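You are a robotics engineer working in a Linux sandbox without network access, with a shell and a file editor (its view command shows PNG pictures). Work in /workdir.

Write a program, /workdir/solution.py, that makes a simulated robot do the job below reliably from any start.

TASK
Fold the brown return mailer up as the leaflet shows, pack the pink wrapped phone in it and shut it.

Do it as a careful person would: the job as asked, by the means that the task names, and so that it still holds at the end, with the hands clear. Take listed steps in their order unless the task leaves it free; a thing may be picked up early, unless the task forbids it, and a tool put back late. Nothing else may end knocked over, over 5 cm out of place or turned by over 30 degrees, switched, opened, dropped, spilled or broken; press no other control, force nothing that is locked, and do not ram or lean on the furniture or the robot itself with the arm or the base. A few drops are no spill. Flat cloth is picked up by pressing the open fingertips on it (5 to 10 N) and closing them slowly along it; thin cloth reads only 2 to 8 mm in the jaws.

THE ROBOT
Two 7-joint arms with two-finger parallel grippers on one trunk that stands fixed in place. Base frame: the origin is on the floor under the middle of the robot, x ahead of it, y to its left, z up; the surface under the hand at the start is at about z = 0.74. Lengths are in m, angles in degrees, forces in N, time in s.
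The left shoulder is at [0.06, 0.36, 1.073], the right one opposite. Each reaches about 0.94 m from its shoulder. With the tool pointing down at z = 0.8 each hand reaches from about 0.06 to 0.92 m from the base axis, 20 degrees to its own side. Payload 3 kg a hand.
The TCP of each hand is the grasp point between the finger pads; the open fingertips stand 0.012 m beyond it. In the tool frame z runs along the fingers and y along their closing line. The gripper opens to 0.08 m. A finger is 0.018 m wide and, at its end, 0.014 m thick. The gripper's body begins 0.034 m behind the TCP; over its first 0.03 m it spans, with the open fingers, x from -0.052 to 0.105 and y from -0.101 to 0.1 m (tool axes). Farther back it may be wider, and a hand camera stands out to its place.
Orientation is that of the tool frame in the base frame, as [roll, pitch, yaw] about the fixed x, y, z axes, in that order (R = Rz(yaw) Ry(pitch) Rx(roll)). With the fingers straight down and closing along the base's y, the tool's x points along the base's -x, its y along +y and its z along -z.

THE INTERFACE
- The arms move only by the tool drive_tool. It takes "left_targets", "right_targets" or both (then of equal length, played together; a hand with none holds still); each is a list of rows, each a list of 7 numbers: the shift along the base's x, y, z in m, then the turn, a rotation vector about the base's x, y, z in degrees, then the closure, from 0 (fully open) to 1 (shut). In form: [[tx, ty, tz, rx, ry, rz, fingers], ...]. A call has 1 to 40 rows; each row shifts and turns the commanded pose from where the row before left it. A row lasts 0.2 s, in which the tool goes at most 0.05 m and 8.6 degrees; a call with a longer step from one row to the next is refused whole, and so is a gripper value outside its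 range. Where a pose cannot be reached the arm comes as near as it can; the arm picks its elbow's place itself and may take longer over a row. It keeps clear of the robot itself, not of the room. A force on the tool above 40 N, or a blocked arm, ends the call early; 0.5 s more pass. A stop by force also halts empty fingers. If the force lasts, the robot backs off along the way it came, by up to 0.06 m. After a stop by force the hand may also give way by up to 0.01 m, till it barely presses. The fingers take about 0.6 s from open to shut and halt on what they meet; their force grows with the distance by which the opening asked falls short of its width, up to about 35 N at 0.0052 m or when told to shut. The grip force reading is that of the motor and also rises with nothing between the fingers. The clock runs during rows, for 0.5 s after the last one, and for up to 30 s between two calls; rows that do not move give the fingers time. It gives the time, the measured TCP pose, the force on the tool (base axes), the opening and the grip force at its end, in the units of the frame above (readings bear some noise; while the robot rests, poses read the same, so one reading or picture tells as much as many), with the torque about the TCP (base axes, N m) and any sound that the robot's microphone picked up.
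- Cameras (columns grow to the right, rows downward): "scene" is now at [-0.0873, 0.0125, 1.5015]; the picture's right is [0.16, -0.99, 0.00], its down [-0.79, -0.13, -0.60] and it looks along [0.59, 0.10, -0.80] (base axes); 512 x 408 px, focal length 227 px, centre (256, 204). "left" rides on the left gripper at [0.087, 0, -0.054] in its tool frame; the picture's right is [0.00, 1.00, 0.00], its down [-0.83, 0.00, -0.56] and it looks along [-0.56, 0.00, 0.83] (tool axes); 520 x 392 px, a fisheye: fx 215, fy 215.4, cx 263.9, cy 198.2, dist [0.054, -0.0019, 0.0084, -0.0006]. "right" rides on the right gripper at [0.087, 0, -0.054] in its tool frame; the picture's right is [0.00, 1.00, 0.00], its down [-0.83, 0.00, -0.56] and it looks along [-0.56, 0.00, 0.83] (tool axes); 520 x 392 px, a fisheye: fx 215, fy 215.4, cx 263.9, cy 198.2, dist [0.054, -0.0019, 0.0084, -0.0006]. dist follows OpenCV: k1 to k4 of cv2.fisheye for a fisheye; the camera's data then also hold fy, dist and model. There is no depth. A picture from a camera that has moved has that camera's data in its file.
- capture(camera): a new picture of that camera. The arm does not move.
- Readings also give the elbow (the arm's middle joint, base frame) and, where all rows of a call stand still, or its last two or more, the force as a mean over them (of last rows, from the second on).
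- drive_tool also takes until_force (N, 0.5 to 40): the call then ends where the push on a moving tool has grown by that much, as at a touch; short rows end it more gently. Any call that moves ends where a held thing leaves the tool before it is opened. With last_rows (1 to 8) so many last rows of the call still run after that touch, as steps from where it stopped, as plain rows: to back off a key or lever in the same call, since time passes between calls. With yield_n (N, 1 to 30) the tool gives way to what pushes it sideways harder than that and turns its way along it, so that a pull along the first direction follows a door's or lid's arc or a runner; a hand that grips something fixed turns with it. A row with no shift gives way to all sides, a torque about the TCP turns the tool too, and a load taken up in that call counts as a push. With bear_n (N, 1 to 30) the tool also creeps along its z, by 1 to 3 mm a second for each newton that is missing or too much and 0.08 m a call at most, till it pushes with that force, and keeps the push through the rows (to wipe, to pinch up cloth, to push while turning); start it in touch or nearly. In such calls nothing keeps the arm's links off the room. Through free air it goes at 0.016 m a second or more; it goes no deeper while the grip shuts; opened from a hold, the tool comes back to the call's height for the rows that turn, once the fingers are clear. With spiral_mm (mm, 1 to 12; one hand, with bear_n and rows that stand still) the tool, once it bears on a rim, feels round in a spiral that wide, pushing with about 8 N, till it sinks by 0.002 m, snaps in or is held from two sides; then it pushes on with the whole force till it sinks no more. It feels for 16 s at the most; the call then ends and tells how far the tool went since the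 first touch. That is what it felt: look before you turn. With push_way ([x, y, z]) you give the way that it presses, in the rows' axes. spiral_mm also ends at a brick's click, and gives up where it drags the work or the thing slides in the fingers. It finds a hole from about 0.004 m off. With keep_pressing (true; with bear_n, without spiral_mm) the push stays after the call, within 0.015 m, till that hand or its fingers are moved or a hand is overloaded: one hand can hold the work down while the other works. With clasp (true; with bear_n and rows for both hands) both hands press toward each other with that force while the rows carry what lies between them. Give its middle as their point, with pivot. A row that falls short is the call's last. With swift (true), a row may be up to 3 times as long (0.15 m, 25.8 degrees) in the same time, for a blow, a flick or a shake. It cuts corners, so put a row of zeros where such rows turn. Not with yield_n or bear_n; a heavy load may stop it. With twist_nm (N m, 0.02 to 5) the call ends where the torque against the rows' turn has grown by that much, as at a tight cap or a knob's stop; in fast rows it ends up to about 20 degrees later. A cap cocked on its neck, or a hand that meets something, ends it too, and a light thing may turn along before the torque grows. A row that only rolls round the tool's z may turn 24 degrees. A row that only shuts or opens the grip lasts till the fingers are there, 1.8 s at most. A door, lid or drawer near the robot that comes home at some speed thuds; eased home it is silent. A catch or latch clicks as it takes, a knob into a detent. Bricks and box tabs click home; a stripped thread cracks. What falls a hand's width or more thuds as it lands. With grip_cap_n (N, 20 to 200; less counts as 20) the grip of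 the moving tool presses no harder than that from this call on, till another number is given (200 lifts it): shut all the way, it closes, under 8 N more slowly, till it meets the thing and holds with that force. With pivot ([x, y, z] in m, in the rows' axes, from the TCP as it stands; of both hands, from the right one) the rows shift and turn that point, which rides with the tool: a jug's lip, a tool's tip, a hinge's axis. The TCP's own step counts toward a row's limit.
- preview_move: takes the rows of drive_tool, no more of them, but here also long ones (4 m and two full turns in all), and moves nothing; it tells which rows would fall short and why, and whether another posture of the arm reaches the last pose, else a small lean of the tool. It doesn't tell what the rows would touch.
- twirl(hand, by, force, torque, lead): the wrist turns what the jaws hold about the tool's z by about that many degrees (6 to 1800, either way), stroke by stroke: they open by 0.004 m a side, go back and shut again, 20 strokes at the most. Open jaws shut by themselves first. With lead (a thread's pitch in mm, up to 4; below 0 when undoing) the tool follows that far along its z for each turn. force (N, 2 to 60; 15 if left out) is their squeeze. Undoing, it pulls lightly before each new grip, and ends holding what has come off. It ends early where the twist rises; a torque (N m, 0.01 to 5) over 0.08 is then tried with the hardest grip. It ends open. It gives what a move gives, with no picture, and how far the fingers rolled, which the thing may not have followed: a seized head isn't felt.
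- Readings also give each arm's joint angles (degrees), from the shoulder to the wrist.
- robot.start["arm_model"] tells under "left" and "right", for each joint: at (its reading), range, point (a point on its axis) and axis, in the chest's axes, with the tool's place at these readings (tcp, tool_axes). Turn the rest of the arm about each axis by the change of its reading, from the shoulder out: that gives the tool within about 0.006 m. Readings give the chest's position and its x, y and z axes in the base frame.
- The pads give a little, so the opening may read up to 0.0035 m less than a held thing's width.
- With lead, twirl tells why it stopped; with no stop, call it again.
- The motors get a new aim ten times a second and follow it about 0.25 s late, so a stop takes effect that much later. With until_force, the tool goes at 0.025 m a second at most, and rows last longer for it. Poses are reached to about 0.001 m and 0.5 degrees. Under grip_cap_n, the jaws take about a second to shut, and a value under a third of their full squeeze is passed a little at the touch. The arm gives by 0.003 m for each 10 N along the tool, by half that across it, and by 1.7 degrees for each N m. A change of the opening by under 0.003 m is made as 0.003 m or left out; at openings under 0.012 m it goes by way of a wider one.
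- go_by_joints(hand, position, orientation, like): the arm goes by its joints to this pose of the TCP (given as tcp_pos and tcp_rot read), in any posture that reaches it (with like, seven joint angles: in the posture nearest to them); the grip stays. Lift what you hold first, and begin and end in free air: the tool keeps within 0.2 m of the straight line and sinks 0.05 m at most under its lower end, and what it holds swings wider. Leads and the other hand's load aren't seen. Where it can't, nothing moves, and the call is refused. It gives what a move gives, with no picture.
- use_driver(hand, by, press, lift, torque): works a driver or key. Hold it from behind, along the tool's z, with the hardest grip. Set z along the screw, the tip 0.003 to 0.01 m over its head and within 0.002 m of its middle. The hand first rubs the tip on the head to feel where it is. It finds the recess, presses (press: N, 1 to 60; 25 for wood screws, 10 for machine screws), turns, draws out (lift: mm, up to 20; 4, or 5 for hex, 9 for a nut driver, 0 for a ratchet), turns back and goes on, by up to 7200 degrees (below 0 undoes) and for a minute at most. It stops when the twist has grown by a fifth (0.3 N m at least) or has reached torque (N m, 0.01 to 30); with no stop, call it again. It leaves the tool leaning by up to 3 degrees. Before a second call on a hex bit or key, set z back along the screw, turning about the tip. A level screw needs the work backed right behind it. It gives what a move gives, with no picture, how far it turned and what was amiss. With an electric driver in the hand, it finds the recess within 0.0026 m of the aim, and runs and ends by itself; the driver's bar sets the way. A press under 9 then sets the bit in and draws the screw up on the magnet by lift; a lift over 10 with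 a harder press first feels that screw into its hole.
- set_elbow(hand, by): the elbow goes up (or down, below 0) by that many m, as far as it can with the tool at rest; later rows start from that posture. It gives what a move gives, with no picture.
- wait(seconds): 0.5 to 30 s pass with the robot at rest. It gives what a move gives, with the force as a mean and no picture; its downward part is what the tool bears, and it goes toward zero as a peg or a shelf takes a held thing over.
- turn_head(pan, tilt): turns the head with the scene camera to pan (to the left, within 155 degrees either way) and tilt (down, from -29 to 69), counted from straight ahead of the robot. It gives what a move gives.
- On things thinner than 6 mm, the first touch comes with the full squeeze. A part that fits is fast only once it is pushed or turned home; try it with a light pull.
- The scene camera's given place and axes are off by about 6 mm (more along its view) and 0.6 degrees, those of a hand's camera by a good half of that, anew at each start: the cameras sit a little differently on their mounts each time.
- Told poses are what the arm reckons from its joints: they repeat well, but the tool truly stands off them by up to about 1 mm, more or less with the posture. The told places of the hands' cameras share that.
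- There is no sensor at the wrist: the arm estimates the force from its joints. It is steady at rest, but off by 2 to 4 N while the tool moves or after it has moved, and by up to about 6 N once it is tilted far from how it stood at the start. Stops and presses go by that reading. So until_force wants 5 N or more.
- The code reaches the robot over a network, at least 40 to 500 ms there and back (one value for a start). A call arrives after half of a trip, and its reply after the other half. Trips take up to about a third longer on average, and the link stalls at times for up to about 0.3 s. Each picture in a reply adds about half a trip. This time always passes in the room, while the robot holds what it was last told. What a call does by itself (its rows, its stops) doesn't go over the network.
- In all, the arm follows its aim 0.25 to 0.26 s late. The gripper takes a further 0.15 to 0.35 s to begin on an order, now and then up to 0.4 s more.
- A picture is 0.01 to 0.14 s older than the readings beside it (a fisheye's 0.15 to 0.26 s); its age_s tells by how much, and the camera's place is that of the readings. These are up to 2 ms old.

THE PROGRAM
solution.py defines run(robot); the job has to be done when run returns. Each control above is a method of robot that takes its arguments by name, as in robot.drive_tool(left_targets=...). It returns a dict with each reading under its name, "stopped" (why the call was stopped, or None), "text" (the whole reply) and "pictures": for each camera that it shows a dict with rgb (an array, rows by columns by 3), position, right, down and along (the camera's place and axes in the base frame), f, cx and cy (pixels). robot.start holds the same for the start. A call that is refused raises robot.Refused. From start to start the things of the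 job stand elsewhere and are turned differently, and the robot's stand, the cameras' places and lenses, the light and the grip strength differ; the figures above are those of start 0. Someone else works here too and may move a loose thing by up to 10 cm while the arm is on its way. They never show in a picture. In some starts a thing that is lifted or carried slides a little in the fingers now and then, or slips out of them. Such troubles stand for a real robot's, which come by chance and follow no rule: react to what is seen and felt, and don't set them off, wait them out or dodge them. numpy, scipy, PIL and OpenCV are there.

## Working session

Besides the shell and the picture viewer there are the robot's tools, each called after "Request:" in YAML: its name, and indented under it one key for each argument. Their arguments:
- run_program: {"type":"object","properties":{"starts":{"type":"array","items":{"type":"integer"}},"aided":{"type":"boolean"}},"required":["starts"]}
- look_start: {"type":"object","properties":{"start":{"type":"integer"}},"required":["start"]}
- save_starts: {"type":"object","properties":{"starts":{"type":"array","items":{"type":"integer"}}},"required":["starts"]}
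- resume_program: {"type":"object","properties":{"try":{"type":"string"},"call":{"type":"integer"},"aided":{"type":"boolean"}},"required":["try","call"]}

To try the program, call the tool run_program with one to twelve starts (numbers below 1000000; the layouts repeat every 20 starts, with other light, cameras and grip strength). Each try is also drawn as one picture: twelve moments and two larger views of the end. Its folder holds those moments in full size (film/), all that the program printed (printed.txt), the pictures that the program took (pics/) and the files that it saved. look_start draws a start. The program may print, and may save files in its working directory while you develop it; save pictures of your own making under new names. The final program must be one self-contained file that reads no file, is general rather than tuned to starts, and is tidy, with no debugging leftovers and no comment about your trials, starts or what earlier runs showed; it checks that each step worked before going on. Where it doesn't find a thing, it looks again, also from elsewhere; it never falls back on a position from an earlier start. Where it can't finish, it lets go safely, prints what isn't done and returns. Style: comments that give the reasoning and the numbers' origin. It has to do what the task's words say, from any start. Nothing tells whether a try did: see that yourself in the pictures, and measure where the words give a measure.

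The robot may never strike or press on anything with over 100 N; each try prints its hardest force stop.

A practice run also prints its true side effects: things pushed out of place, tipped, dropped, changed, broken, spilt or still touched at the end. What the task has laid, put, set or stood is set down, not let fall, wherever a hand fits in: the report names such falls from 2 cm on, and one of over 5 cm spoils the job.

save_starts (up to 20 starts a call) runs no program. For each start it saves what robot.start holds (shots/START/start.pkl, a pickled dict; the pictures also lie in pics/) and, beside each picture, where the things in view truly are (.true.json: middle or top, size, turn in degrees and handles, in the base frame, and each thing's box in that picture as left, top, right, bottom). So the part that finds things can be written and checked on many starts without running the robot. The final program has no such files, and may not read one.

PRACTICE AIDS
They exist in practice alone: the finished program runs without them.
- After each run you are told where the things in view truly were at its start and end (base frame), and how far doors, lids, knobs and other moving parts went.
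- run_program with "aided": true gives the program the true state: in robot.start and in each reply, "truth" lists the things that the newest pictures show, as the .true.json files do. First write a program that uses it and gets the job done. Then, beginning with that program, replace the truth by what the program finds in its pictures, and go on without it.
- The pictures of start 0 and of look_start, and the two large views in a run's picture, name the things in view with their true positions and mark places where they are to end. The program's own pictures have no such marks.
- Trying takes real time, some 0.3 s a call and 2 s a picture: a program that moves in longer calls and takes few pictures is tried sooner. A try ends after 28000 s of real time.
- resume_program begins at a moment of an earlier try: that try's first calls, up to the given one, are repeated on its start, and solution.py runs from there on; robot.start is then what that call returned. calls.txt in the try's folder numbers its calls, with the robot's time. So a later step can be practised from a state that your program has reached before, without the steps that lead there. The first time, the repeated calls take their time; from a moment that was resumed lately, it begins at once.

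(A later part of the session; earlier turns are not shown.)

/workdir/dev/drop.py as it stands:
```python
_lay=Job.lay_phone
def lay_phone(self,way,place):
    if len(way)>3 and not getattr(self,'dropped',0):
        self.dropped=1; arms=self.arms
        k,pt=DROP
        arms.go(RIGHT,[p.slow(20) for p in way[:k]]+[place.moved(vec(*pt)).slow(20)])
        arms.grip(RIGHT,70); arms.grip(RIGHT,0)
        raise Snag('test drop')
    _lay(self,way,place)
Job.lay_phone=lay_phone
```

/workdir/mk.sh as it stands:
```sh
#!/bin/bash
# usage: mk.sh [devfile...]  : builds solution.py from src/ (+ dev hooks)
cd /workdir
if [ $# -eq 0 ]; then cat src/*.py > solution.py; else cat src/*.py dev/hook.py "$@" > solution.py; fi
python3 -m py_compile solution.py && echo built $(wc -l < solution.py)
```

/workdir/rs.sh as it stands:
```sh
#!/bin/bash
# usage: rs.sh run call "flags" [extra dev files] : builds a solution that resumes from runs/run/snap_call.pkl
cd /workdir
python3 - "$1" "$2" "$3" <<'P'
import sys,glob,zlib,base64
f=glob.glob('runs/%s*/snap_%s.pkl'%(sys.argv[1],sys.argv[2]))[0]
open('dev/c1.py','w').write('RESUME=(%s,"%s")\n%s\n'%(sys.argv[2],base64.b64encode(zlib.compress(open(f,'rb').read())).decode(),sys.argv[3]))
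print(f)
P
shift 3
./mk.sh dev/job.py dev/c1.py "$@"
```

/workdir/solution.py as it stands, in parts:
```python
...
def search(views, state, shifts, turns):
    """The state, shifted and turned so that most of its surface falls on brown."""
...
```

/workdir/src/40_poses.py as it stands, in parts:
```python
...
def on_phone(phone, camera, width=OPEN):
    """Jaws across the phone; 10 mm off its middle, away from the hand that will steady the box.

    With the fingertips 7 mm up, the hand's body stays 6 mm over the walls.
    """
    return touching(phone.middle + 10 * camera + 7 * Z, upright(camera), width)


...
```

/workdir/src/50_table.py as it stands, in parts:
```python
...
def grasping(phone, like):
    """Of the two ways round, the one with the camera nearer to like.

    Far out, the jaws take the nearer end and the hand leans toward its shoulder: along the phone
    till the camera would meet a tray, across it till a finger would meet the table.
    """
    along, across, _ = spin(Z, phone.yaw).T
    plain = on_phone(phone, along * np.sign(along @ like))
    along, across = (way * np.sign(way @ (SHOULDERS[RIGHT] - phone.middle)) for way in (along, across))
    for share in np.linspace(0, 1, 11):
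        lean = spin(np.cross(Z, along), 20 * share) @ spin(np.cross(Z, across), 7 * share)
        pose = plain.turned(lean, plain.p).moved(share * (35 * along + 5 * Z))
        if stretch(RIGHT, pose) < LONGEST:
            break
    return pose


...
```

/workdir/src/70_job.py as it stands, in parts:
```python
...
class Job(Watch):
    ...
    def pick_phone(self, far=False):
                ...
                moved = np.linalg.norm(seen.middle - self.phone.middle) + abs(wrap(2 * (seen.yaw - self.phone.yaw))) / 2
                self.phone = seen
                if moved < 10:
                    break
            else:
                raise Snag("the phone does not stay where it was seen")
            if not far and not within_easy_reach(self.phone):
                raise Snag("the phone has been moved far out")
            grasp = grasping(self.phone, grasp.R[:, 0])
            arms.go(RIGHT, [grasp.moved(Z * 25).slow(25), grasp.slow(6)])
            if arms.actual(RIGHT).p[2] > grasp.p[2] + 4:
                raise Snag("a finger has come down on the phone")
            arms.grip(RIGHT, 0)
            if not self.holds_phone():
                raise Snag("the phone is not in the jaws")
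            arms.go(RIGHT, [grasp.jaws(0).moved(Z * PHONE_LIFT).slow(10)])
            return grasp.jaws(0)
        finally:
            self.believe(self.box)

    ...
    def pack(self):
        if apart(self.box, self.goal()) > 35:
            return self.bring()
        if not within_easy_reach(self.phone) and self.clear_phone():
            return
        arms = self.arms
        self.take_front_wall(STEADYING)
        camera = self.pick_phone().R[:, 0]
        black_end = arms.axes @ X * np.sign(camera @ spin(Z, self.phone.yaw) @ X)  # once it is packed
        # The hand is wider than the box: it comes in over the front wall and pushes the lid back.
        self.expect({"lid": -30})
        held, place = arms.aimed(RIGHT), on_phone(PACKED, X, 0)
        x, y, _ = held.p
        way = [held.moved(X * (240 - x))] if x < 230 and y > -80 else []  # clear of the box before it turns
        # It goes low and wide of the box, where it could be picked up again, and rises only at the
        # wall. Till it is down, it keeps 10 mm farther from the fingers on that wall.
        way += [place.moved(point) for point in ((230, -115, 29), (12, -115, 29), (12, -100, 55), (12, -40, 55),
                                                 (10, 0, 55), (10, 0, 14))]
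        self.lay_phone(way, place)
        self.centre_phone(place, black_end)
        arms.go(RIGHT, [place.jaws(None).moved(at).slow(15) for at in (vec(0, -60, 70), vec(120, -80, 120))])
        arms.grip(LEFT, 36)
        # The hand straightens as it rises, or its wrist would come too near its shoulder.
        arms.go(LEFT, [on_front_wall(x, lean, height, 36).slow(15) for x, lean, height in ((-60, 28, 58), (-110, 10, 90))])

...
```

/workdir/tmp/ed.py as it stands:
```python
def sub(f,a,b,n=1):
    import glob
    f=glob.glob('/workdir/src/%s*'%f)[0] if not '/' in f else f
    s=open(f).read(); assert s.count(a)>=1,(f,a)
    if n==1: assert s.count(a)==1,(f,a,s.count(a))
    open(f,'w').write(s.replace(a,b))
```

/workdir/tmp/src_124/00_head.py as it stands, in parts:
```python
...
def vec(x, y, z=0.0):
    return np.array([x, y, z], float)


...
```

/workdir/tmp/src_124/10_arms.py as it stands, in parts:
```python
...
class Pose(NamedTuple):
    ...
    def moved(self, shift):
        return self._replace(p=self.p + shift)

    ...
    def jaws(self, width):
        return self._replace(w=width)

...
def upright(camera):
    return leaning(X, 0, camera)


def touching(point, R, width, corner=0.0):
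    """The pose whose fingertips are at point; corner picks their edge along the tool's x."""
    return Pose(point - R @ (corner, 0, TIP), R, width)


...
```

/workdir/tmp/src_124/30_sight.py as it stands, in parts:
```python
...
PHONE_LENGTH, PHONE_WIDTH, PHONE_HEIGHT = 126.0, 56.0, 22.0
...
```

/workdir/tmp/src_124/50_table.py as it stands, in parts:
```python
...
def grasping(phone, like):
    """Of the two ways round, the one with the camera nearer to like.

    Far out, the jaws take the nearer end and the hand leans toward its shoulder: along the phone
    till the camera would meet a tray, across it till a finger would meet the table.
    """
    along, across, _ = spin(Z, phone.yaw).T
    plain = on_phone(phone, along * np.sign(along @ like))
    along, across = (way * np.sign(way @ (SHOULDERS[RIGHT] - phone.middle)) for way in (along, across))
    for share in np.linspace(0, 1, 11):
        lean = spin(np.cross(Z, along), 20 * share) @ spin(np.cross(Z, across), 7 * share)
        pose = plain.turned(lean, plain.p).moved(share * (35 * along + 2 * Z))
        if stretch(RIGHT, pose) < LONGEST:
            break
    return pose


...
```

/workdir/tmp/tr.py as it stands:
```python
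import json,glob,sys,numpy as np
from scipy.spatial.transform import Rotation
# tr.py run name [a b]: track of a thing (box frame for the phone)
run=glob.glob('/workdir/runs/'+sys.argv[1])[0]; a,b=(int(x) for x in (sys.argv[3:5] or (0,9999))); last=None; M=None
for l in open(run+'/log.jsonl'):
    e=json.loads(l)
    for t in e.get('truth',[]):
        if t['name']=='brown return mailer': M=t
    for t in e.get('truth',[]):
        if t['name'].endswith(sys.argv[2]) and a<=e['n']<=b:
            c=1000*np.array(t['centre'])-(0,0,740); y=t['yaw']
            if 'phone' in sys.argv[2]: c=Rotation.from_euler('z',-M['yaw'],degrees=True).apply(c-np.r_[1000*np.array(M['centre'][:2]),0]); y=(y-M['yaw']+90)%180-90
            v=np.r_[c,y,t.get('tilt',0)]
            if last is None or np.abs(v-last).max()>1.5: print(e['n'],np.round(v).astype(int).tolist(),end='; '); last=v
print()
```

```bash
cd /workdir; python3 tmp/lg.py 125_start43 0 75 | grep -v go_b | cut -c1-170 | tail -16; python3 tmp/tr.py 125_start43 "wrapped phone" | tail -12
```

```text
9 driv 639 l:-66,-53,40 F-0,0,-1 w3 r:159,16,220 F4,-1,-1 w80  | 465,189,-90
10 driv 641 l:-65,-53,40 F-0,-0,-1 w3 r:221,107,220 F4,-1,-1 w80  | 465,189,-90
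11 driv 643 l:-65,-53,40 F-0,-1,-2 w3 r:283,196,220 F1,-1,-0 w80  | 465,189,-90
12 driv 645 l:-65,-54,40 F-0,-1,-1 w3 r:284,195,94 F3,-1,-1 w80  | 466,190,-90
14 driv 648 l:-65,-54,40 F-1,-1,-0 w3 r:282,196,19 F3,-2,0 w80  | 466,190,-90
15 driv 650 r:282,196,19 F3,-1,0 w56  | 466,190,-90
16 driv 651 l:-65,-54,40 F-0,-1,0 w3 r:281,197,51 F1,-1,-3 w56  | 466,190,-90
17 driv 660 l:-65,-53,41 F0,-1,-0 w3 r:20,-0,38 F3,-4,5 w56  bwall=86 lid=-51 | 467,191,-89
18 driv 661 l:-65,-53,40 F-1,-2,-2 w3 r:11,1,26 F4,-0,8 w56  lid=-67 | 466,191,-89
19 driv 664 l:-65,-54,41 F0,-5,1 w3 r:10,3,29 F2,-1,2 w61  bwall=84 Ltop=91 Linn=88 lid=-59 | 466,190,-90
20 driv 665 l:-65,-54,40 F-0,-2,-1 w3 r:10,-1,71 F2,-2,-3 w63  bwall=89 lid=-35 | 466,190,-90
22 driv 669 l:-66,-53,40 F-1,0,-2 w3 r:129,-80,142 F1,0,-1 w63  | 465,189,-90
23 driv 671 l:-65,-53,40 F-1,-0,-2 w36 r:130,-79,142 F1,-0,-1 w63  | 465,190,-90
24 driv 673 l:-112,-53,102 F1,-0,-1 w36 r:130,-79,142 F3,0,-0 w63  | 465,190,-90
27 driv 677 l:-112,-53,220 F0,-0,-0 w36 r:130,-80,219 F3,0,-2 w63  | 465,190,-90
28 driv 679 l:-160,24,220 F1,-0,-1 w80 r:160,24,219 F1,-1,-1 w80  | 465,190,-90
0 [283, 204, 11, -90, 0]; 9 [283, 206, 11, -90, 0]; 16 [281, 205, 43, -90, 0]; 17 [12, 0, 30, -1, 1]; 18 [3, 2, 18, -2, 0]; 19 [2, 3, 14, -1, 0]; 
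```

```bash
cd /workdir; cat > /tmp/e.py <<'E'
exec(open('/workdir/tmp/ed.py').read())
sub('40','''    With the fingertips 7 mm up, the hand's body stays 6 mm over the walls.
    """
    return touching(phone.middle + 10 * camera + 7 * Z, upright(camera), width)
''','''    With the fingertips under 10 mm up, the hand's body would rest on the lid at the back wall.
    """
    return touching(phone.middle + 10 * camera + 10 * Z, upright(camera), width)
''')
sub('50','''moved(share * (35 * along + 5 * Z))''','''moved(share * (35 * along + 2 * Z))''')
E
python3 /tmp/e.py; ./rs.sh 108_start43 348 "STOP=10; DROP=(-4,(12,-115,29)); LIMIT=110" dev/drop.py
```

```text
runs/108_start43/snap_348.pkl
built 2199
```

Request:
resume_program:
  try: "108_start43"
  call: 348
  aided: true

```text
start 43: the program ran to its end; ended at 766 s after 110 calls; force stops 0; side effects: return box front is still touched; picture: runs/126_start43/film.png
truly, at the start (base frame, m): brown return mailer middle [0.469, 0.141, 0.741], turned -39.0 degrees; pink wrapped phone middle [0.502, -0.094, 0.751], turned 8.0 degrees; brown return mailer inside top [0.472, 0.144, 0.743], turned -39.0 degrees; red front shell middle [0.564, -0.218, 0.751], turned -90.0 degrees; brown return mailer left lid wing middle [0.488, 0.317, 0.741], turned to 0.0 degrees (shut 90.0, open 0.0); brown return mailer tuck flap middle [0.606, 0.307, 0.741], turned to -0.0 degrees (shut 90.0, open 0.0); brown return mailer lid middle [0.562, 0.254, 0.741], turned to -0.0 degrees (shut 90.0, open 0.0); brown return mailer left back ear middle [0.429, 0.268, 0.741], turned to 0.0 degrees (shut 90.0, open 0.0); white keypad middle [0.424, -0.218, 0.756], turned -90.0 degrees; brown return mailer back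 wall middle [0.516, 0.198, 0.741], turned to -0.0 degrees (shut 90.0, open 0.0); green keypad board middle [0.564, -0.303, 0.754], turned -90.0 degrees; brown return mailer right front ear middle [0.51, 0.013, 0.741], turned to -0.0 degrees (shut 90.0, open 0.0); brown return mailer right inner wall middle [0.599, 0.035, 0.741], turned to 0.0 degrees (shut 90.0, open 0.0); large parts board middle [0.506, -0.304, 0.746], turned -90.0 degrees; brown return mailer right lid wing middle [0.639, 0.193, 0.741], turned to 0.0 degrees (shut 90.0, open 0.0); brown return mailer right wall top middle [0.579, 0.051, 0.741], turned to 0.0 degrees (shut 90.0, open 0.0)
truly, at the end (base frame, m): brown return mailer middle [0.46, 0.19, 0.743], turned -89.0 degrees; pink wrapped phone middle [0.365, 0.239, 0.751], turned 84.0 degrees; brown return mailer inside top [0.464, 0.19, 0.744], turned -89.0 degrees; brown return mailer left wall top middle [0.458, 0.28, 0.787], turned to 93.9 degrees (shut 90.0, open 0.0); brown return mailer left inner wall middle [0.459, 0.276, 0.765], turned to 85.2 degrees (shut 90.0, open 0.0); brown return mailer left outer wall middle [0.459, 0.283, 0.765], turned to 89.4 degrees (shut 90.0, open 0.0); brown return mailer front wall middle [0.408, 0.189, 0.764], turned to 89.2 degrees (shut 90.0, open 0.0); brown return mailer tuck flap middle [0.511, 0.19, 0.907], turned to 1.2 degrees (shut 90.0, open 0.0); brown return mailer left lid wing middle [0.51, 0.288, 0.84], turned to -0.4 degrees (shut 90.0, open 0.0); brown return mailer back wall middle [0.512, 0.19, 0.766], turned to 89.5 degrees (shut 90.0, open 0.0); brown return mailer lid middle [0.512, 0.19, 0.839], turned to -0.8 degrees (shut 90.0, open 0.0); brown return mailer right lid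 wing middle [0.513, 0.093, 0.84], turned to -0.1 degrees (shut 90.0, open 0.0); brown return mailer right front ear middle [0.431, 0.099, 0.763], turned to 89.4 degrees (shut 90.0, open 0.0); brown return mailer right inner wall middle [0.461, 0.103, 0.766], turned to 92.0 degrees (shut 90.0, open 0.0); brown return mailer right wall top middle [0.461, 0.1, 0.788], turned to 87.1 degrees (shut 90.0, open 0.0); brown return mailer right outer wall middle [0.461, 0.096, 0.765], turned to 89.3 degrees (shut 90.0, open 0.0)
truly, parts that move: brown return mailer left lid wing turns from 90 (shut) to 0 (open) degrees: 0 at the start, -0.4 to 0 on the way, -0.4 at the end; brown return mailer tuck flap turns from 90 (shut) to 0 (open) degrees: -0 at the start, -0 to 1.2 on the way, 1.2 at the end; brown return mailer lid turns from 90 (shut) to 0 (open) degrees: -0 at the start, -1.1 to -0 on the way, -0.8 at the end; brown return mailer left back ear turns from 90 (shut) to 0 (open) degrees: 0 at the start, 0 to 0 on the way, 0 at the end; brown return mailer back wall turns from 90 (shut) to 0 (open) degrees: -0 at the start, -0 to 89.5 on the way, 89.5 at the end; brown return mailer right front ear turns from 90 (shut) to 0 (open) degrees: -0 at the start, -0 to 89.4 on the way, 89.4 at the end; brown return mailer right inner wall turns from 90 (shut) to 0 (open) degrees: 0 at the start, 0 to 92 on the way, 92 at the end; brown return mailer right lid wing turns from 90 (shut) to 0 (open) degrees: 0 at the start, -0.1 to 0 on the way, -0.1 at the end
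Trying again to pack the phone: test drop
 10:n376 463,190,-90   ;Trying again to pack the phone: the phone is not to be seen
 10:n414 462,190,-90   ;Trying again to pack the phone: the phone is not to be seen
 10:n448 460,190,-90   ;
```

```bash
cd /workdir; python3 tmp/lg.py 126_start43 16 110 | grep -v go_b | cut -c1-170 | tail -32; python3 tmp/tr.py 126_start43 "wrapped phone" | tail -12
```

```text
43 driv 694 l:-66,-53,41 F1,1,1 w3 r:570,-34,336 F2,-1,-1 w79  | 464,190,-90
44 turn 696 l:-66,-53,41 F1,2,1 w3  | 464,190,-90
48 turn 698  | 464,190,-90
52 turn 701  | 464,190,-90
56 turn 703 l:-66,-53,41 F1,1,2 w3  | 464,190,-90
57 driv 704 l:-66,-52,41 F1,2,1 w17 r:570,-33,336 F2,-1,-1 w79  | 463,190,-90
58 driv 707 l:-98,-54,220 F1,-2,-1 w17  | 463,190,-90
61 driv 712 l:-129,-20,220 F1,-0,0 w80 r:366,-10,278 F3,-0,-2 w79  | 463,190,-90
63 driv 715 l:-160,14,220 F2,-3,-0 w80 r:160,14,220 F3,-1,-2 w79  | 463,190,-90
67 driv 718 l:-65,-55,220 F1,-1,-1 w44 r:160,14,220 F3,-1,-3 w79  | 463,190,-90
68 driv 720 l:-65,-55,110 F-1,0,-0 w44 r:160,14,220 F2,-2,-3 w79  | 463,190,-90
72 driv 722 l:-66,-55,41 F1,0,0 w44 r:160,14,220 F1,-2,-2 w79  | 463,190,-90
73 driv 724 l:-66,-54,41 F1,1,1 w3 r:160,15,220 F2,-2,-2 w79  | 462,190,-90
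74 driv 726 l:-66,-54,41 F-0,1,1 w3 r:60,-41,221 F4,-1,-1 w79  | 462,190,-90
75 driv 727 l:-66,-54,41 F-1,-1,1 w3 r:-39,-98,220 F4,-2,-1 w79  | 462,190,-90
76 driv 729 l:-66,-54,41 F-2,0,1 w3 r:-39,-97,97 F2,-1,-2 w79  | 462,190,-90
78 driv 731 l:-66,-54,41 F-2,-1,-0 w3 r:-39,-97,221 F2,-1,-1 w79  | 462,190,-90
79 driv 734 l:-66,-54,41 F-0,-1,-2 w3 r:264,-65,278 F3,-1,-1 w79  | 462,189,-90
80 driv 736 l:-65,-54,41 F1,-2,-0 w3 r:569,-32,335 F2,-0,0 w79  | 462,190,-90
81 turn 737 l:-65,-54,41 F1,-2,-2 w3 r:569,-32,336 F2,-0,0 w79  | 462,190,-90
85 turn 739 l:-65,-54,41 F1,-1,-2 w3 r:569,-32,336 F2,0,0 w79  | 462,190,-90
89 turn 742 l:-65,-54,41 F2,-1,-3 w3  | 462,190,-90
93 turn 744 l:-65,-54,41 F1,-1,-2 w3 r:569,-32,336 F2,-0,0 w79  | 462,190,-90
94 driv 746 l:-65,-53,41 F1,-1,-2 w17 r:569,-31,336 F2,-0,0 w79  | 461,190,-90
95 driv 749 l:-98,-55,220 F1,-3,-2 w17 r:569,-31,335 F3,-0,1 w79  | 461,190,-90
96 driv 751 l:-129,-20,220 F1,-1,0 w80 r:364,-8,278 F2,-1,-1 w79  | 461,190,-90
97 driv 753 l:-161,15,220 F-0,0,-2 w80 r:160,14,221 F3,-2,-1 w79  | 461,190,-90
101 driv 756 l:-65,-53,220 F-1,-0,-2 w44 r:160,14,221 F1,-2,-1 w79  | 461,190,-90
102 driv 758 l:-66,-53,111 F0,-1,1 w44 r:160,14,221 F2,-2,-1 w79  | 461,190,-90
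106 driv 760 l:-65,-54,40 F1,0,-0 w44 r:160,14,220 F2,-2,-2 w79  | 461,190,-90
107 driv 762 l:-66,-53,41 F2,0,-1 w3 r:160,12,220 F2,-2,-2 w79  | 461,190,-89
110 driv 766 l:-66,-52,40 F-1,-0,-3 w3 r:60,-42,221 F2,-1,-1 w79  | 460,190,-89
0 [283, 204, 11, -90, 0]; 9 [283, 206, 11, -90, 0]; 15 [281, 206, 11, -90, 0]; 16 [281, 206, 43, -90, 0]; 17 [13, -115, 43, 0, 0]; 18 [16, -117, 11, -6, 0]; 34 [-50, -99, 11, -6, 0]; 73 [-49, -97, 11, -6, 0]; 107 [-51, -95, 11, -7, 0]; 
```

```bash
cd /workdir; python3 tmp/lg.py 126_start43 17 42 | cut -c1-170; ls runs/126_start43/pics | sed -n 1,40p | tr '\n' ' '; grep -n "def find_phone" -A62 src/30_sight.py
```

```text
17 driv 657 l:-66,-54,40 F0,-2,-0 w3 r:22,-114,54 F4,-1,-3 w55  Ltop=94 Linn=85 Lout=89 fwall=89 Rfear=89 bwall=89 Rtop=87 Rinn=92 Rout=89 | 465,190,-90
18 driv 659 l:-67,-54,40 F0,-2,-0 w3 r:21,-114,54 F4,-1,-1 w70  | 465,189,-90
19 driv 661 r:21,-114,54 F4,-1,-1 w0  | 465,189,-90
20 driv 662 l:-67,-53,40 F0,-2,-0 w17 r:21,-113,54 F4,-1,-2 w0  | 464,189,-90
21 driv 665 l:-99,-55,220 F0,-1,-2 w17 r:21,-113,54 F4,-1,-1 w0  | 464,189,-90
22 driv 667 l:-99,-55,219 F0,-2,-2 w17 r:21,-113,54 F4,-1,-2 w14  | 464,189,-90
23 driv 669 l:-99,-54,219 F-2,-1,-1 w17 r:22,-113,219 F3,0,-1 w14  | 464,189,-90
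24 driv 671 l:-130,-15,220 F1,1,-3 w80 r:90,-45,220 F3,-2,-2 w79  | 464,189,-90
25 driv 673 l:-161,25,220 F-0,1,-1 w80 r:159,25,219 F3,-2,-0 w79  | 464,189,-90
29 driv 676 l:-66,-54,220 F-1,-0,-1 w44 r:159,24,220 F3,-2,-1 w79  | 464,189,-90
30 driv 678 l:-67,-54,111 F0,-0,-1 w44 r:159,25,220 F3,-2,-0 w79  | 464,189,-90
34 driv 680 l:-66,-53,41 F-1,2,-1 w44 r:159,24,220 F3,-1,-1 w79  | 464,189,-90
35 driv 681 l:-66,-53,41 F-1,2,-1 w3  | 464,189,-90
36 driv 683 l:-66,-54,41 F-2,2,-2 w3 r:93,-47,220 F2,-1,-1 w79  | 464,190,-90
37 driv 685 l:-66,-54,41 F-1,0,-1 w3 r:24,-118,220 F4,-1,-0 w79  | 464,189,-90
38 driv 686 l:-66,-54,41 F-2,1,-1 w3 r:24,-118,97 F3,-1,1 w79  | 464,189,-90
40 driv 688 l:-66,-53,41 F-1,2,-1 w3 r:24,-117,220 F3,-2,-2 w79  | 464,189,-90
41 driv 691 l:-65,-53,41 F-1,1,-2 w3 r:298,-76,277 F3,-3,-1 w79  | 464,190,-90
42 go_b 692 l:-65,-53,41 F-1,1,-1 w3 r:298,-76,277 F3,-4,-0 w79  | 464,190,-90
397_right.json 397_right.png 402_scene.json 402_scene.png 403_left.json 403_left.png 404_right.json 404_right.png 410_right.json 410_right.png 424_scene.json 424_scene.png 425_left.json 425_left.png 426_right.json 426_right.png 429_scene.json 429_scene.png 430_left.json 430_left.png 431_right.json 431_right.png 437_right.json 437_right.png 443_scene.json 443_scene.png 444_left.json 444_left.png 445_right.json 445_right.png 447_scene.json 447_scene.png 448_left.json 448_left.png 449_right.json 449_right.png 451_scene.json 451_scene.png 452_left.json 452_left.png 283:def find_phone(views, floor, black_end=None):
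284-    """The phone, if it lies level at that height, from the nearest view that shows all of it.
285-
286-    In the shade of the box its black end is hard to tell, so there the way of that end is given.
287-    """
288-    found = []
289-    for view in views:
290-        pink = view.pink & ~view.hidden
291-        count, labels = cv2.connectedComponents(cv2.dilate(pink.astype(np.uint8), np.ones((3, 3), np.uint8)))
292-        sizes = np.bincount(labels[pink], minlength=count)
293-        for label in np.flatnonzero(sizes > 60):
294-            hull = cv2.convexHull(np.argwhere(pink & (labels == label))[:, ::-1].astype(np.int32))
295-            inside = cv2.fillConvexPoly(np.zeros(view.shape, np.uint8), hull, 1) > 0
296-            # Red parts have a pink fringe, but are red within.
297-            if sizes[label] < 0.25 * inside.sum() or (view.brown[inside] > 1.3).mean() > 0.1:
298-                continue
299-            origin, rays = view.place()[0], view.rays(hull[:, 0].astype(float))
300-            cut_off = view.sample(view.hidden, hull + 2 * square(1, 1)[:, :2], 1.0).any()
301-            if cut_off or rays[:, 2].max() > -0.2:
302-                continue
303-            # A block's plan is where its silhouette, cast on its top and on its bottom, overlaps.
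304-            top, bottom = ((origin + rays * (floor + z - origin[2]) / rays[:, 2:])[:, :2].astype(np.float32)
305-                           for z in (PHONE_HEIGHT - 3, 5))
306-            area, plan = cv2.intersectConvexConvex(top, bottom)
307-            if area < 100:
308-                continue
309-            middle, size, yaw = cv2.minAreaRect(plan)
310-            if abs(max(size) - SLEEVE_LENGTH) > 12 or abs(min(size) - PHONE_WIDTH) > 12:
311-                continue
312-            yaw += 90 * (size[0] < size[1])
313-            along = spin(Z, yaw) @ X
314-            # A shadow is as dark as the black end, but keeps the colour of the table or the card.
315-            patch = block_points(vec(SLEEVE_LENGTH / 2 + 3, -16, 17), vec(SLEEVE_LENGTH / 2 + 13, 16, 17), 3)
316-            ends = np.array([patch @ spin(Z, way).T for way in (yaw, yaw + 180)]) + vec(*middle, floor)
317-            colour = np.ptp(view.picture["rgb"], axis=2) + view.picture["rgb"].max(axis=2) / 4
318-            ahead, behind = np.median(view.sample(colour, view.pixels(ends), 255), axis=1)
319-            yaw += 180 * (ahead > behind if black_end is None else along @ black_end < 0)
320-            middle = vec(*middle) + spin(Z, yaw) @ X * (PHONE_LENGTH - SLEEVE_LENGTH) / 2
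321-            found.append((np.linalg.norm(middle + Z * floor - origin), Phone(middle, yaw)))
322-    return min(found, key=lambda entry: entry[0])[1] if found else None
323-
324-
```

```bash
cd /workdir; ls runs/118_start500118/*.pkl | tr '\n' ' '; cat runs/118_start500118/printed.txt | cut -c1-900; ./rs.sh 118_start500118 397 "STOP=10; DROP=(-4,(12,-115,29)); LIMIT=110" dev/drop.py
```

```text
runs/118_start500118/looks.pkl runs/118_start500118/snap_101.pkl runs/118_start500118/snap_128.pkl runs/118_start500118/snap_153.pkl runs/118_start500118/snap_179.pkl runs/118_start500118/snap_208.pkl runs/118_start500118/snap_232.pkl runs/118_start500118/snap_268.pkl runs/118_start500118/snap_301.pkl runs/118_start500118/snap_35.pkl runs/118_start500118/snap_353.pkl runs/118_start500118/snap_397.pkl runs/118_start500118/snap_430.pkl runs/118_start500118/snap_454.pkl runs/118_start500118/snap_481.pkl runs/118_start500118/snap_516.pkl runs/118_start500118/snap_54.pkl runs/118_start500118/snap_552.pkl runs/118_start500118/snap_78.pkl   spots ['510,170', '515,180', '460,130'] tab 740.2,740.0
 2:n54 591,122,167   ; 2:n78 637,84,105   ; 2:n101 583,13,31   ; 2:n128 565,-1,17   ; 2:n153 510,172,-1   ; 3:n179 512,176,-1   fwall=86/86; 4:n208 512,176,-2   bwall=86/87; 5:n232 520,182,-90   ; 6:n268 521,181,-89   ; 7:n301 521,182,-89   ; 8:n353 520,182,-89   Rtop=90/88; 9:n397 519,183,-89   Ltop=90/91; 10:n430 518,182,-89   ; 11:n454 459,130,-90   ; 12:n481 456,137,-94   ; 13:n516 453,134,-92   tuck=61/63; 14:n552 445,133,-92   lid=92/91;DONE
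runs/118_start500118/snap_397.pkl
built 2199
```

Request:
resume_program:
  try: "118_start500118"
  call: 397
  aided: true

```text
start 500118: the program ran to its end; ended at 892 s after 110 calls; force stops 0; side effects: return box front is still touched; picture: runs/127_start500118/film.png
truly, at the start (base frame, m): brown return mailer middle [0.59, 0.121, 0.741], turned 167.0 degrees; pink wrapped phone middle [0.801, -0.131, 0.751], turned -29.0 degrees; brown return mailer inside top [0.589, 0.117, 0.743], turned 167.0 degrees; brown return mailer tuck flap middle [0.542, -0.089, 0.741], turned to -0.0 degrees (shut 90.0, open 0.0); brown return mailer left lid wing middle [0.653, -0.045, 0.741], turned to 0.0 degrees (shut 90.0, open 0.0); brown return mailer lid middle [0.558, -0.022, 0.741], turned to -0.0 degrees (shut 90.0, open 0.0); brown return mailer right front ear middle [0.497, 0.217, 0.741], turned to -0.0 degrees (shut 90.0, open 0.0); brown return mailer right lid wing middle [0.462, -0.002, 0.741], turned to 0.0 degrees (shut 90.0, open 0.0); brown return mailer right wall top middle [0.452, 0.152, 0.741], turned to 0.0 degrees (shut 90.0, open 0.0); brown return mailer right inner wall middle [0.427, 0.158, 0.741], turned to 0.0 degrees (shut 90.0, open 0.0); brown return mailer right outer wall middle [0.477, 0.147, 0.741], turned to -0.0 degrees (shut 90.0, open 0.0); brown return mailer front wall middle [0.607, 0.193, 0.741], turned to 0.0 degrees (shut 90.0, open 0.0); brown return mailer back wall middle [0.574, 0.049, 0.741], turned to -0.0 degrees (shut 90.0, open 0.0); brown return mailer left back ear middle [0.683, 0.025, 0.741], turned to 0.0 degrees (shut 90.0, open 0.0); brown return mailer right back ear middle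 [0.465, 0.075, 0.741], turned to 0.0 degrees (shut 90.0, open 0.0); white keypad middle [0.914, -0.243, 0.756], turned -45.0 degrees
truly, at the end (base frame, m): brown return mailer middle [0.519, 0.183, 0.743], turned -88.0 degrees; pink wrapped phone middle [0.405, 0.166, 0.751], turned 91.0 degrees; brown return mailer inside top [0.523, 0.183, 0.745], turned -88.0 degrees; brown return mailer left wall top middle [0.515, 0.273, 0.788], turned to 90.5 degrees (shut 90.0, open 0.0); brown return mailer left inner wall middle [0.516, 0.269, 0.767], turned to 88.6 degrees (shut 90.0, open 0.0); brown return mailer left outer wall middle [0.515, 0.276, 0.766], turned to 89.3 degrees (shut 90.0, open 0.0); brown return mailer front wall middle [0.467, 0.181, 0.764], turned to 90.2 degrees (shut 90.0, open 0.0); brown return mailer left lid wing middle [0.566, 0.282, 0.842], turned to -0.3 degrees (shut 90.0, open 0.0); brown return mailer back wall middle [0.57, 0.184, 0.768], turned to 89.5 degrees (shut 90.0, open 0.0); brown return mailer right front ear middle [0.491, 0.092, 0.763], turned to 89.4 degrees (shut 90.0, open 0.0); brown return mailer lid middle [0.568, 0.184, 0.84], turned to -0.6 degrees (shut 90.0, open 0.0); brown return mailer right wall top middle [0.52, 0.093, 0.788], turned to 87.7 degrees (shut 90.0, open 0.0); brown return mailer right inner wall middle [0.521, 0.096, 0.767], turned to 91.4 degrees (shut 90.0, open 0.0); brown return mailer right outer wall middle [0.521, 0.089, 0.766], turned to 89.3 degrees (shut 90.0, open 0.0); brown return mailer tuck flap middle [0.567, 0.184, 0.909], turned to 0.6 degrees (shut 90.0, open 0.0); brown return mailer right lid wing middle [0.571, 0.087, 0.842], turned to -0.1 degrees (shut 90.0, open 0.0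)
truly, parts that move: brown return mailer tuck flap turns from 90 (shut) to 0 (open) degrees: -0 at the start, -0.1 to 1.6 on the way, 0.6 at the end; brown return mailer left lid wing turns from 90 (shut) to 0 (open) degrees: 0 at the start, -0.3 to 0 on the way, -0.3 at the end; brown return mailer lid turns from 90 (shut) to 0 (open) degrees: -0 at the start, -1.4 to 8 on the way, -0.6 at the end; brown return mailer right front ear turns from 90 (shut) to 0 (open) degrees: -0 at the start, -23 to 172 on the way, 89.4 at the end; brown return mailer right lid wing turns from 90 (shut) to 0 (open) degrees: 0 at the start, -0.2 to 0.2 on the way, -0.1 at the end; brown return mailer right wall top turns from 90 (shut) to 0 (open) degrees: 0 at the start, 0 to 98.8 on the way, 87.7 at the end; brown return mailer right inner wall turns from 90 (shut) to 0 (open) degrees: 0 at the start, 0 to 107.7 on the way, 91.4 at the end; brown return mailer right outer wall turns from 90 (shut) to 0 (open) degrees: -0 at the start, -0.3 to 90.6 on the way, 89.3 at the end
Trying again to pack the phone: test drop
 10:n426 518,183,-89   ;Trying again to pack the phone: a finger has come down on the phone
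 10:n447 518,184,-88   ;Trying again to pack the phone: a finger has come down on the phone
 10:n471 519,184,-88   ;Trying again to pack the phone: a finger has come down on the phone
 10:n493 519,184,-88   ;
```

```bash
cd /workdir; python3 tmp/lg.py 127_start500118 14 110 | grep -v go_b | cut -c1-170 | tail -30; python3 tmp/tr.py 127_start500118 "wrapped phone" | tail -12
```

```text
65 driv 831 l:-66,-53,41 F1,2,-1 w3 r:20,-117,27 F-1,-0,11 w79  | 520,184,-88
66 driv 833 l:-65,-53,41 F1,-0,-1 w17 r:20,-115,27 F-1,2,11 w79  | 520,184,-88
67 driv 836 l:-98,-56,221 F1,1,-1 w17 r:20,-115,28 F-1,2,11 w79  | 520,184,-88
68 driv 837 r:20,-115,27 F-1,2,11 w79  | 520,184,-88
69 driv 840 l:-98,-55,220 F1,1,-1 w17 r:22,-117,215 F-0,3,-2 w79  | 520,184,-88
70 driv 842 l:-127,-18,221 F2,1,-2 w80 r:92,-55,215 F-1,3,-1 w79  | 520,184,-88
71 driv 843 l:-158,18,220 F-0,-0,-0 w80 r:163,7,215 F-1,3,-1 w79  | 520,184,-88
75 driv 846 l:-65,-54,221 F2,1,-1 w44 r:163,7,215 F-2,2,-2 w79  | 520,184,-88
76 driv 848 l:-65,-54,112 F1,1,-1 w44  | 520,184,-88
80 driv 850 l:-65,-54,41 F1,1,-0 w44 r:163,7,215 F-1,3,-1 w79  | 520,184,-88
81 driv 852 l:-66,-53,42 F1,1,-0 w3 r:162,8,215 F-1,3,-1 w79  | 519,183,-88
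82 driv 854 l:-66,-53,42 F1,-0,-1 w3 r:92,-54,215 F1,2,1 w79  | 519,183,-88
83 driv 856 l:-66,-52,42 F1,0,-1 w3 r:21,-114,215 F-1,4,0 w79  | 518,183,-88
84 driv 857 r:21,-114,93 F-1,2,0 w79  | 518,183,-88
85 driv 858 r:19,-113,97 F-1,3,-0 w79  | 518,183,-88
87 driv 861 l:-65,-53,42 F0,2,-2 w3 r:20,-116,27 F0,-2,10 w79  | 520,184,-88
88 driv 863 l:-65,-53,42 F1,-0,-2 w17 r:20,-115,27 F-0,1,10 w79  | 520,184,-88
89 driv 866 l:-97,-55,220 F2,1,-1 w17 r:20,-115,27 F0,1,10 w79  | 520,184,-88
90 driv 867 r:20,-115,27 F-0,1,10 w79  | 520,184,-88
91 driv 870 l:-97,-55,220 F1,1,-1 w17 r:22,-116,215 F0,2,2 w79  | 520,184,-88
92 driv 872 l:-128,-18,221 F1,-0,-0 w80 r:92,-54,215 F-1,4,-1 w79  | 520,184,-88
93 driv 873 l:-160,19,221 F1,-0,-0 w80 r:162,8,215 F0,3,1 w79  | 520,184,-88
98 driv 878 l:-66,-54,220 F0,0,-1 w44 r:162,8,215 F0,2,2 w79  | 520,184,-88
99 driv 879 l:-66,-54,111 F-0,1,-0 w44 r:162,8,215 F1,2,2 w79  | 520,184,-88
104 driv 883 l:-66,-53,40 F1,1,-1 w44 r:162,8,215 F1,1,2 w79  | 520,184,-88
105 driv 885 l:-66,-52,40 F1,1,-1 w3 r:161,9,215 F1,1,2 w79  | 519,183,-88
106 driv 886 l:-66,-52,41 F1,1,-0 w3 r:90,-52,215 F2,3,0 w79  | 519,183,-88
107 driv 888 l:-66,-52,40 F1,2,0 w3 r:21,-114,215 F0,2,0 w79  | 519,183,-88
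108 driv 890 l:-67,-52,40 F0,1,-0 w3 r:21,-114,92 F1,4,0 w79  | 519,183,-88
109 driv 891 l:-66,-52,40 F0,1,-0 w3 r:20,-114,98 F-0,2,-0 w79  | 519,183,-88
0 [340, 271, 11, 59, 0]; 17 [339, 272, 43, 59, 0]; 18 [13, -114, 43, 0, 0]; 19 [14, -114, 11, 0, 0]; 38 [14, -112, 11, 0, 0]; 41 [13, -115, 11, -1, 0]; 
```

```bash
cd /workdir; cat > /tmp/e.py <<'E'
exec(open('/workdir/tmp/ed.py').read())
sub('70','''            grasp = grasping(self.phone, grasp.R[:, 0])
''','''            grasp = grasping(self.phone, grasp.R[:, 0])
            if np.linalg.norm(self.phone.middle - vec(self.box["x"], self.box["y"])) < 180:
                grasp = grasp.jaws(PHONE_WIDTH + 10)  # wide open, a finger's thick root would land on a wall
''')
sub('70','''((230, -115, 29), (12, -115, 29), (12, -100, 55)''','''((230, -120, 29), (12, -120, 29), (12, -100, 55)''')
E
python3 /tmp/e.py; ./rs.sh 118_start500118 397 "STOP=10; DROP=(-4,(12,-118,29)); LIMIT=110" dev/drop.py
```

```text
runs/118_start500118/snap_397.pkl
built 2201
```

Request:
resume_program:
  try: "118_start500118"
  call: 397
  aided: true

```text
start 500118: the program ran to its end; ended at 830 s after 58 calls; force stops 0; side effects: none; picture: runs/128_start500118/film.png
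truly, at the start (base frame, m): brown return mailer middle [0.59, 0.121, 0.741], turned 167.0 degrees; pink wrapped phone middle [0.801, -0.131, 0.751], turned -29.0 degrees; brown return mailer inside top [0.589, 0.117, 0.743], turned 167.0 degrees; brown return mailer tuck flap middle [0.542, -0.089, 0.741], turned to -0.0 degrees (shut 90.0, open 0.0); brown return mailer left lid wing middle [0.653, -0.045, 0.741], turned to 0.0 degrees (shut 90.0, open 0.0); brown return mailer lid middle [0.558, -0.022, 0.741], turned to -0.0 degrees (shut 90.0, open 0.0); brown return mailer right front ear middle [0.497, 0.217, 0.741], turned to -0.0 degrees (shut 90.0, open 0.0); brown return mailer right lid wing middle [0.462, -0.002, 0.741], turned to 0.0 degrees (shut 90.0, open 0.0); brown return mailer right wall top middle [0.452, 0.152, 0.741], turned to 0.0 degrees (shut 90.0, open 0.0); brown return mailer right inner wall middle [0.427, 0.158, 0.741], turned to 0.0 degrees (shut 90.0, open 0.0); brown return mailer right outer wall middle [0.477, 0.147, 0.741], turned to -0.0 degrees (shut 90.0, open 0.0); brown return mailer front wall middle [0.607, 0.193, 0.741], turned to 0.0 degrees (shut 90.0, open 0.0); brown return mailer back wall middle [0.574, 0.049, 0.741], turned to -0.0 degrees (shut 90.0, open 0.0); brown return mailer left back ear middle [0.683, 0.025, 0.741], turned to 0.0 degrees (shut 90.0, open 0.0); brown return mailer right back ear middle [0.465, 0.075, 0.741], turned to 0.0 degrees (shut 90.0, open 0.0); white keypad middle [0.914, -0.243, 0.756], turned -45.0 degrees
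truly, at the end (base frame, m): brown return mailer middle [0.517, 0.182, 0.741], turned -89.0 degrees; pink wrapped phone middle [0.52, 0.18, 0.754], turned 90.0 degrees; brown return mailer inside top [0.521, 0.182, 0.743], turned -89.0 degrees; brown return mailer left lid wing middle [0.596, 0.281, 0.83], turned to -0.3 degrees (shut 90.0, open 0.0); brown return mailer right lid wing middle [0.599, 0.086, 0.83], turned to -0.1 degrees (shut 90.0, open 0.0); brown return mailer right wall top middle [0.519, 0.092, 0.787], turned to 87.7 degrees (shut 90.0, open 0.0); brown return mailer left wall top middle [0.515, 0.272, 0.787], turned to 90.3 degrees (shut 90.0, open 0.0); brown return mailer tuck flap middle [0.634, 0.184, 0.886], turned to 0.6 degrees (shut 90.0, open 0.0); brown return mailer right outer wall middle [0.519, 0.088, 0.764], turned to 89.3 degrees (shut 90.0, open 0.0); brown return mailer left outer wall middle [0.515, 0.275, 0.764], turned to 89.3 degrees (shut 90.0, open 0.0); brown return mailer right inner wall middle [0.519, 0.096, 0.765], turned to 91.4 degrees (shut 90.0, open 0.0); brown return mailer left inner wall middle [0.515, 0.268, 0.765], turned to 88.8 degrees (shut 90.0, open 0.0); brown return mailer lid middle [0.596, 0.183, 0.828], turned to -32.2 degrees (shut 90.0, open 0.0); brown return mailer back wall middle [0.569, 0.183, 0.764], turned to 89.2 degrees (shut 90.0, open 0.0); brown return mailer front wall middle [0.465, 0.181, 0.764], turned to 89.0 degrees (shut 90.0, open 0.0); magnifying glass middle [0.672, 0.615, 0.749], turned -128.0 degrees
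truly, parts that move: brown return mailer tuck flap turns from 90 (shut) to 0 (open) degrees: -0 at the start, -0 to 0.6 on the way, 0.6 at the end; brown return mailer left lid wing turns from 90 (shut) to 0 (open) degrees: 0 at the start, -0.3 to 0 on the way, -0.3 at the end; brown return mailer lid turns from 90 (shut) to 0 (open) degrees: -0 at the start, -65.6 to -0 on the way, -32.2 at the end; brown return mailer right front ear turns from 90 (shut) to 0 (open) degrees: -0 at the start, -0 to 89.4 on the way, 89.4 at the end; brown return mailer right lid wing turns from 90 (shut) to 0 (open) degrees: 0 at the start, -0.1 to 0 on the way, -0.1 at the end; brown return mailer right wall top turns from 90 (shut) to 0 (open) degrees: 0 at the start, 0 to 87.7 on the way, 87.7 at the end; brown return mailer right inner wall turns from 90 (shut) to 0 (open) degrees: 0 at the start, 0 to 91.4 on the way, 91.4 at the end; brown return mailer right outer wall turns from 90 (shut) to 0 (open) degrees: -0 at the start, -0 to 89.3 on the way, 89.3 at the end
Trying again to pack the phone: test drop
 10:n426 518,183,-89   ; 10:n455 516,183,-89   ;
```

```bash
cd /workdir; python3 tmp/lg.py 128_start500118 36 110 | grep -v go_b | cut -c1-170 | tail -22; python3 tmp/tr.py 128_start500118 "wrapped phone" | tail -12
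```

```text
36 driv 791 l:-66,-53,41 F0,-0,2 w3 r:159,23,220 F-1,4,-0 w80  Ltop=90 Linn=88 Lout=89 fwall=89 bwall=90 Rfear=89 Rinn=91 Rtop=88 Rout=89 | 517,182,-89
37 driv 793 l:-66,-53,41 F2,0,-0 w3 r:90,-45,220 F1,3,-0 w80  | 517,182,-89
38 driv 794 l:-66,-53,41 F1,-0,2 w3 r:21,-112,220 F-1,3,-1 w80  | 517,182,-89
39 driv 796 l:-66,-52,41 F1,2,-1 w3 r:21,-111,97 F-0,3,0 w80  | 517,182,-89
41 driv 798 l:-66,-53,41 F0,1,2 w3 r:22,-113,24 F0,1,6 w66  | 518,182,-89
42 driv 800 l:-66,-53,41 F1,1,-0 w3 r:23,-113,22 F-1,3,1 w56  | 518,182,-89
43 driv 802 r:23,-113,54 F-3,4,-2 w56  | 518,182,-89
44 driv 809 l:-66,-53,41 F-0,3,1 w3 r:20,-0,41 F0,1,5 w56  bwall=86 lid=-49 | 519,183,-88
45 driv 811 l:-66,-52,41 F-1,1,1 w3 r:10,2,27 F-0,3,4 w56  lid=-66 | 518,183,-88
46 driv 813 l:-66,-54,42 F-0,0,0 w3 r:10,3,29 F1,3,5 w62  bwall=84 fwall=87 lid=-58 | 518,182,-89
47 driv 815 l:-66,-52,41 F1,1,0 w3 r:10,1,75 F0,2,-1 w64  bwall=89 lid=-34 | 517,182,-89
49 driv 818 l:-66,-52,41 F1,1,-0 w3 r:130,-78,145 F-2,1,1 w64  lid=-32 | 517,182,-89
50 driv 820 l:-66,-52,41 F2,1,0 w36 r:130,-78,145 F-2,1,0 w64  fwall=89 | 517,182,-89
51 driv 822 l:-113,-52,102 F-1,-0,-1 w36 r:129,-78,145 F-2,1,1 w64  | 517,182,-89
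54 driv 827 l:-113,-52,220 F0,0,-2 w36 r:130,-79,220 F0,3,0 w64  | 517,182,-89
55 driv 829 l:-160,28,220 F-1,-1,-2 w80 r:160,23,220 F-2,1,-1 w80  | 517,182,-89
0 [340, 271, 11, 59, 0]; 17 [340, 272, 43, 59, 0]; 18 [12, -117, 43, 0, 0]; 19 [15, -114, 11, -7, 0]; 36 [15, -112, 11, -7, 0]; 43 [15, -112, 43, -7, 0]; 44 [12, 1, 30, -1, 1]; 45 [3, 2, 16, -1, 1]; 46 [2, 2, 14, 0, 0]; 
```

```bash
cd /workdir; ./mk.sh; python3 -m pyflakes solution.py 2>&1 | head; python3 - <<'E'
import ast,re
s=open('/workdir/solution.py').read(); t=ast.parse(s)
names=set()
for n in ast.walk(t):
    if isinstance(n,(ast.FunctionDef,ast.ClassDef)): names.add(n.name)
for n in t.body:
    if isinstance(n,ast.Assign):
        for x in ast.walk(n.targets[0]):
            if isinstance(x,ast.Name): names.add(x.id)
print('unused',[n for n in names if len(re.findall(r'\b'+n+r'\b',s))<2])
print('long',[(i+1,len(l)) for i,l in enumerate(s.split('\n')) if len(l)>120])
print([l for l in s.split('\n') if re.search(r'open\(|pickle|truth|start [0-9]|trial|debug|TODO',l)])
E
cp solution.py tmp/solution_129.py; rm -rf tmp/src_129; cp -r src tmp/src_129
```

```text
built 2083
python3.13: No module named pyflakes
unused []
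long [(109, 122), (725, 122), (1174, 125), (1175, 130), (1198, 122), (1758, 122), (1882, 125), (1898, 121), (1906, 123), (1955, 123), (2059, 122)]
['            def error(trial):', '                there, swung = self.model(hand, trial)']
```

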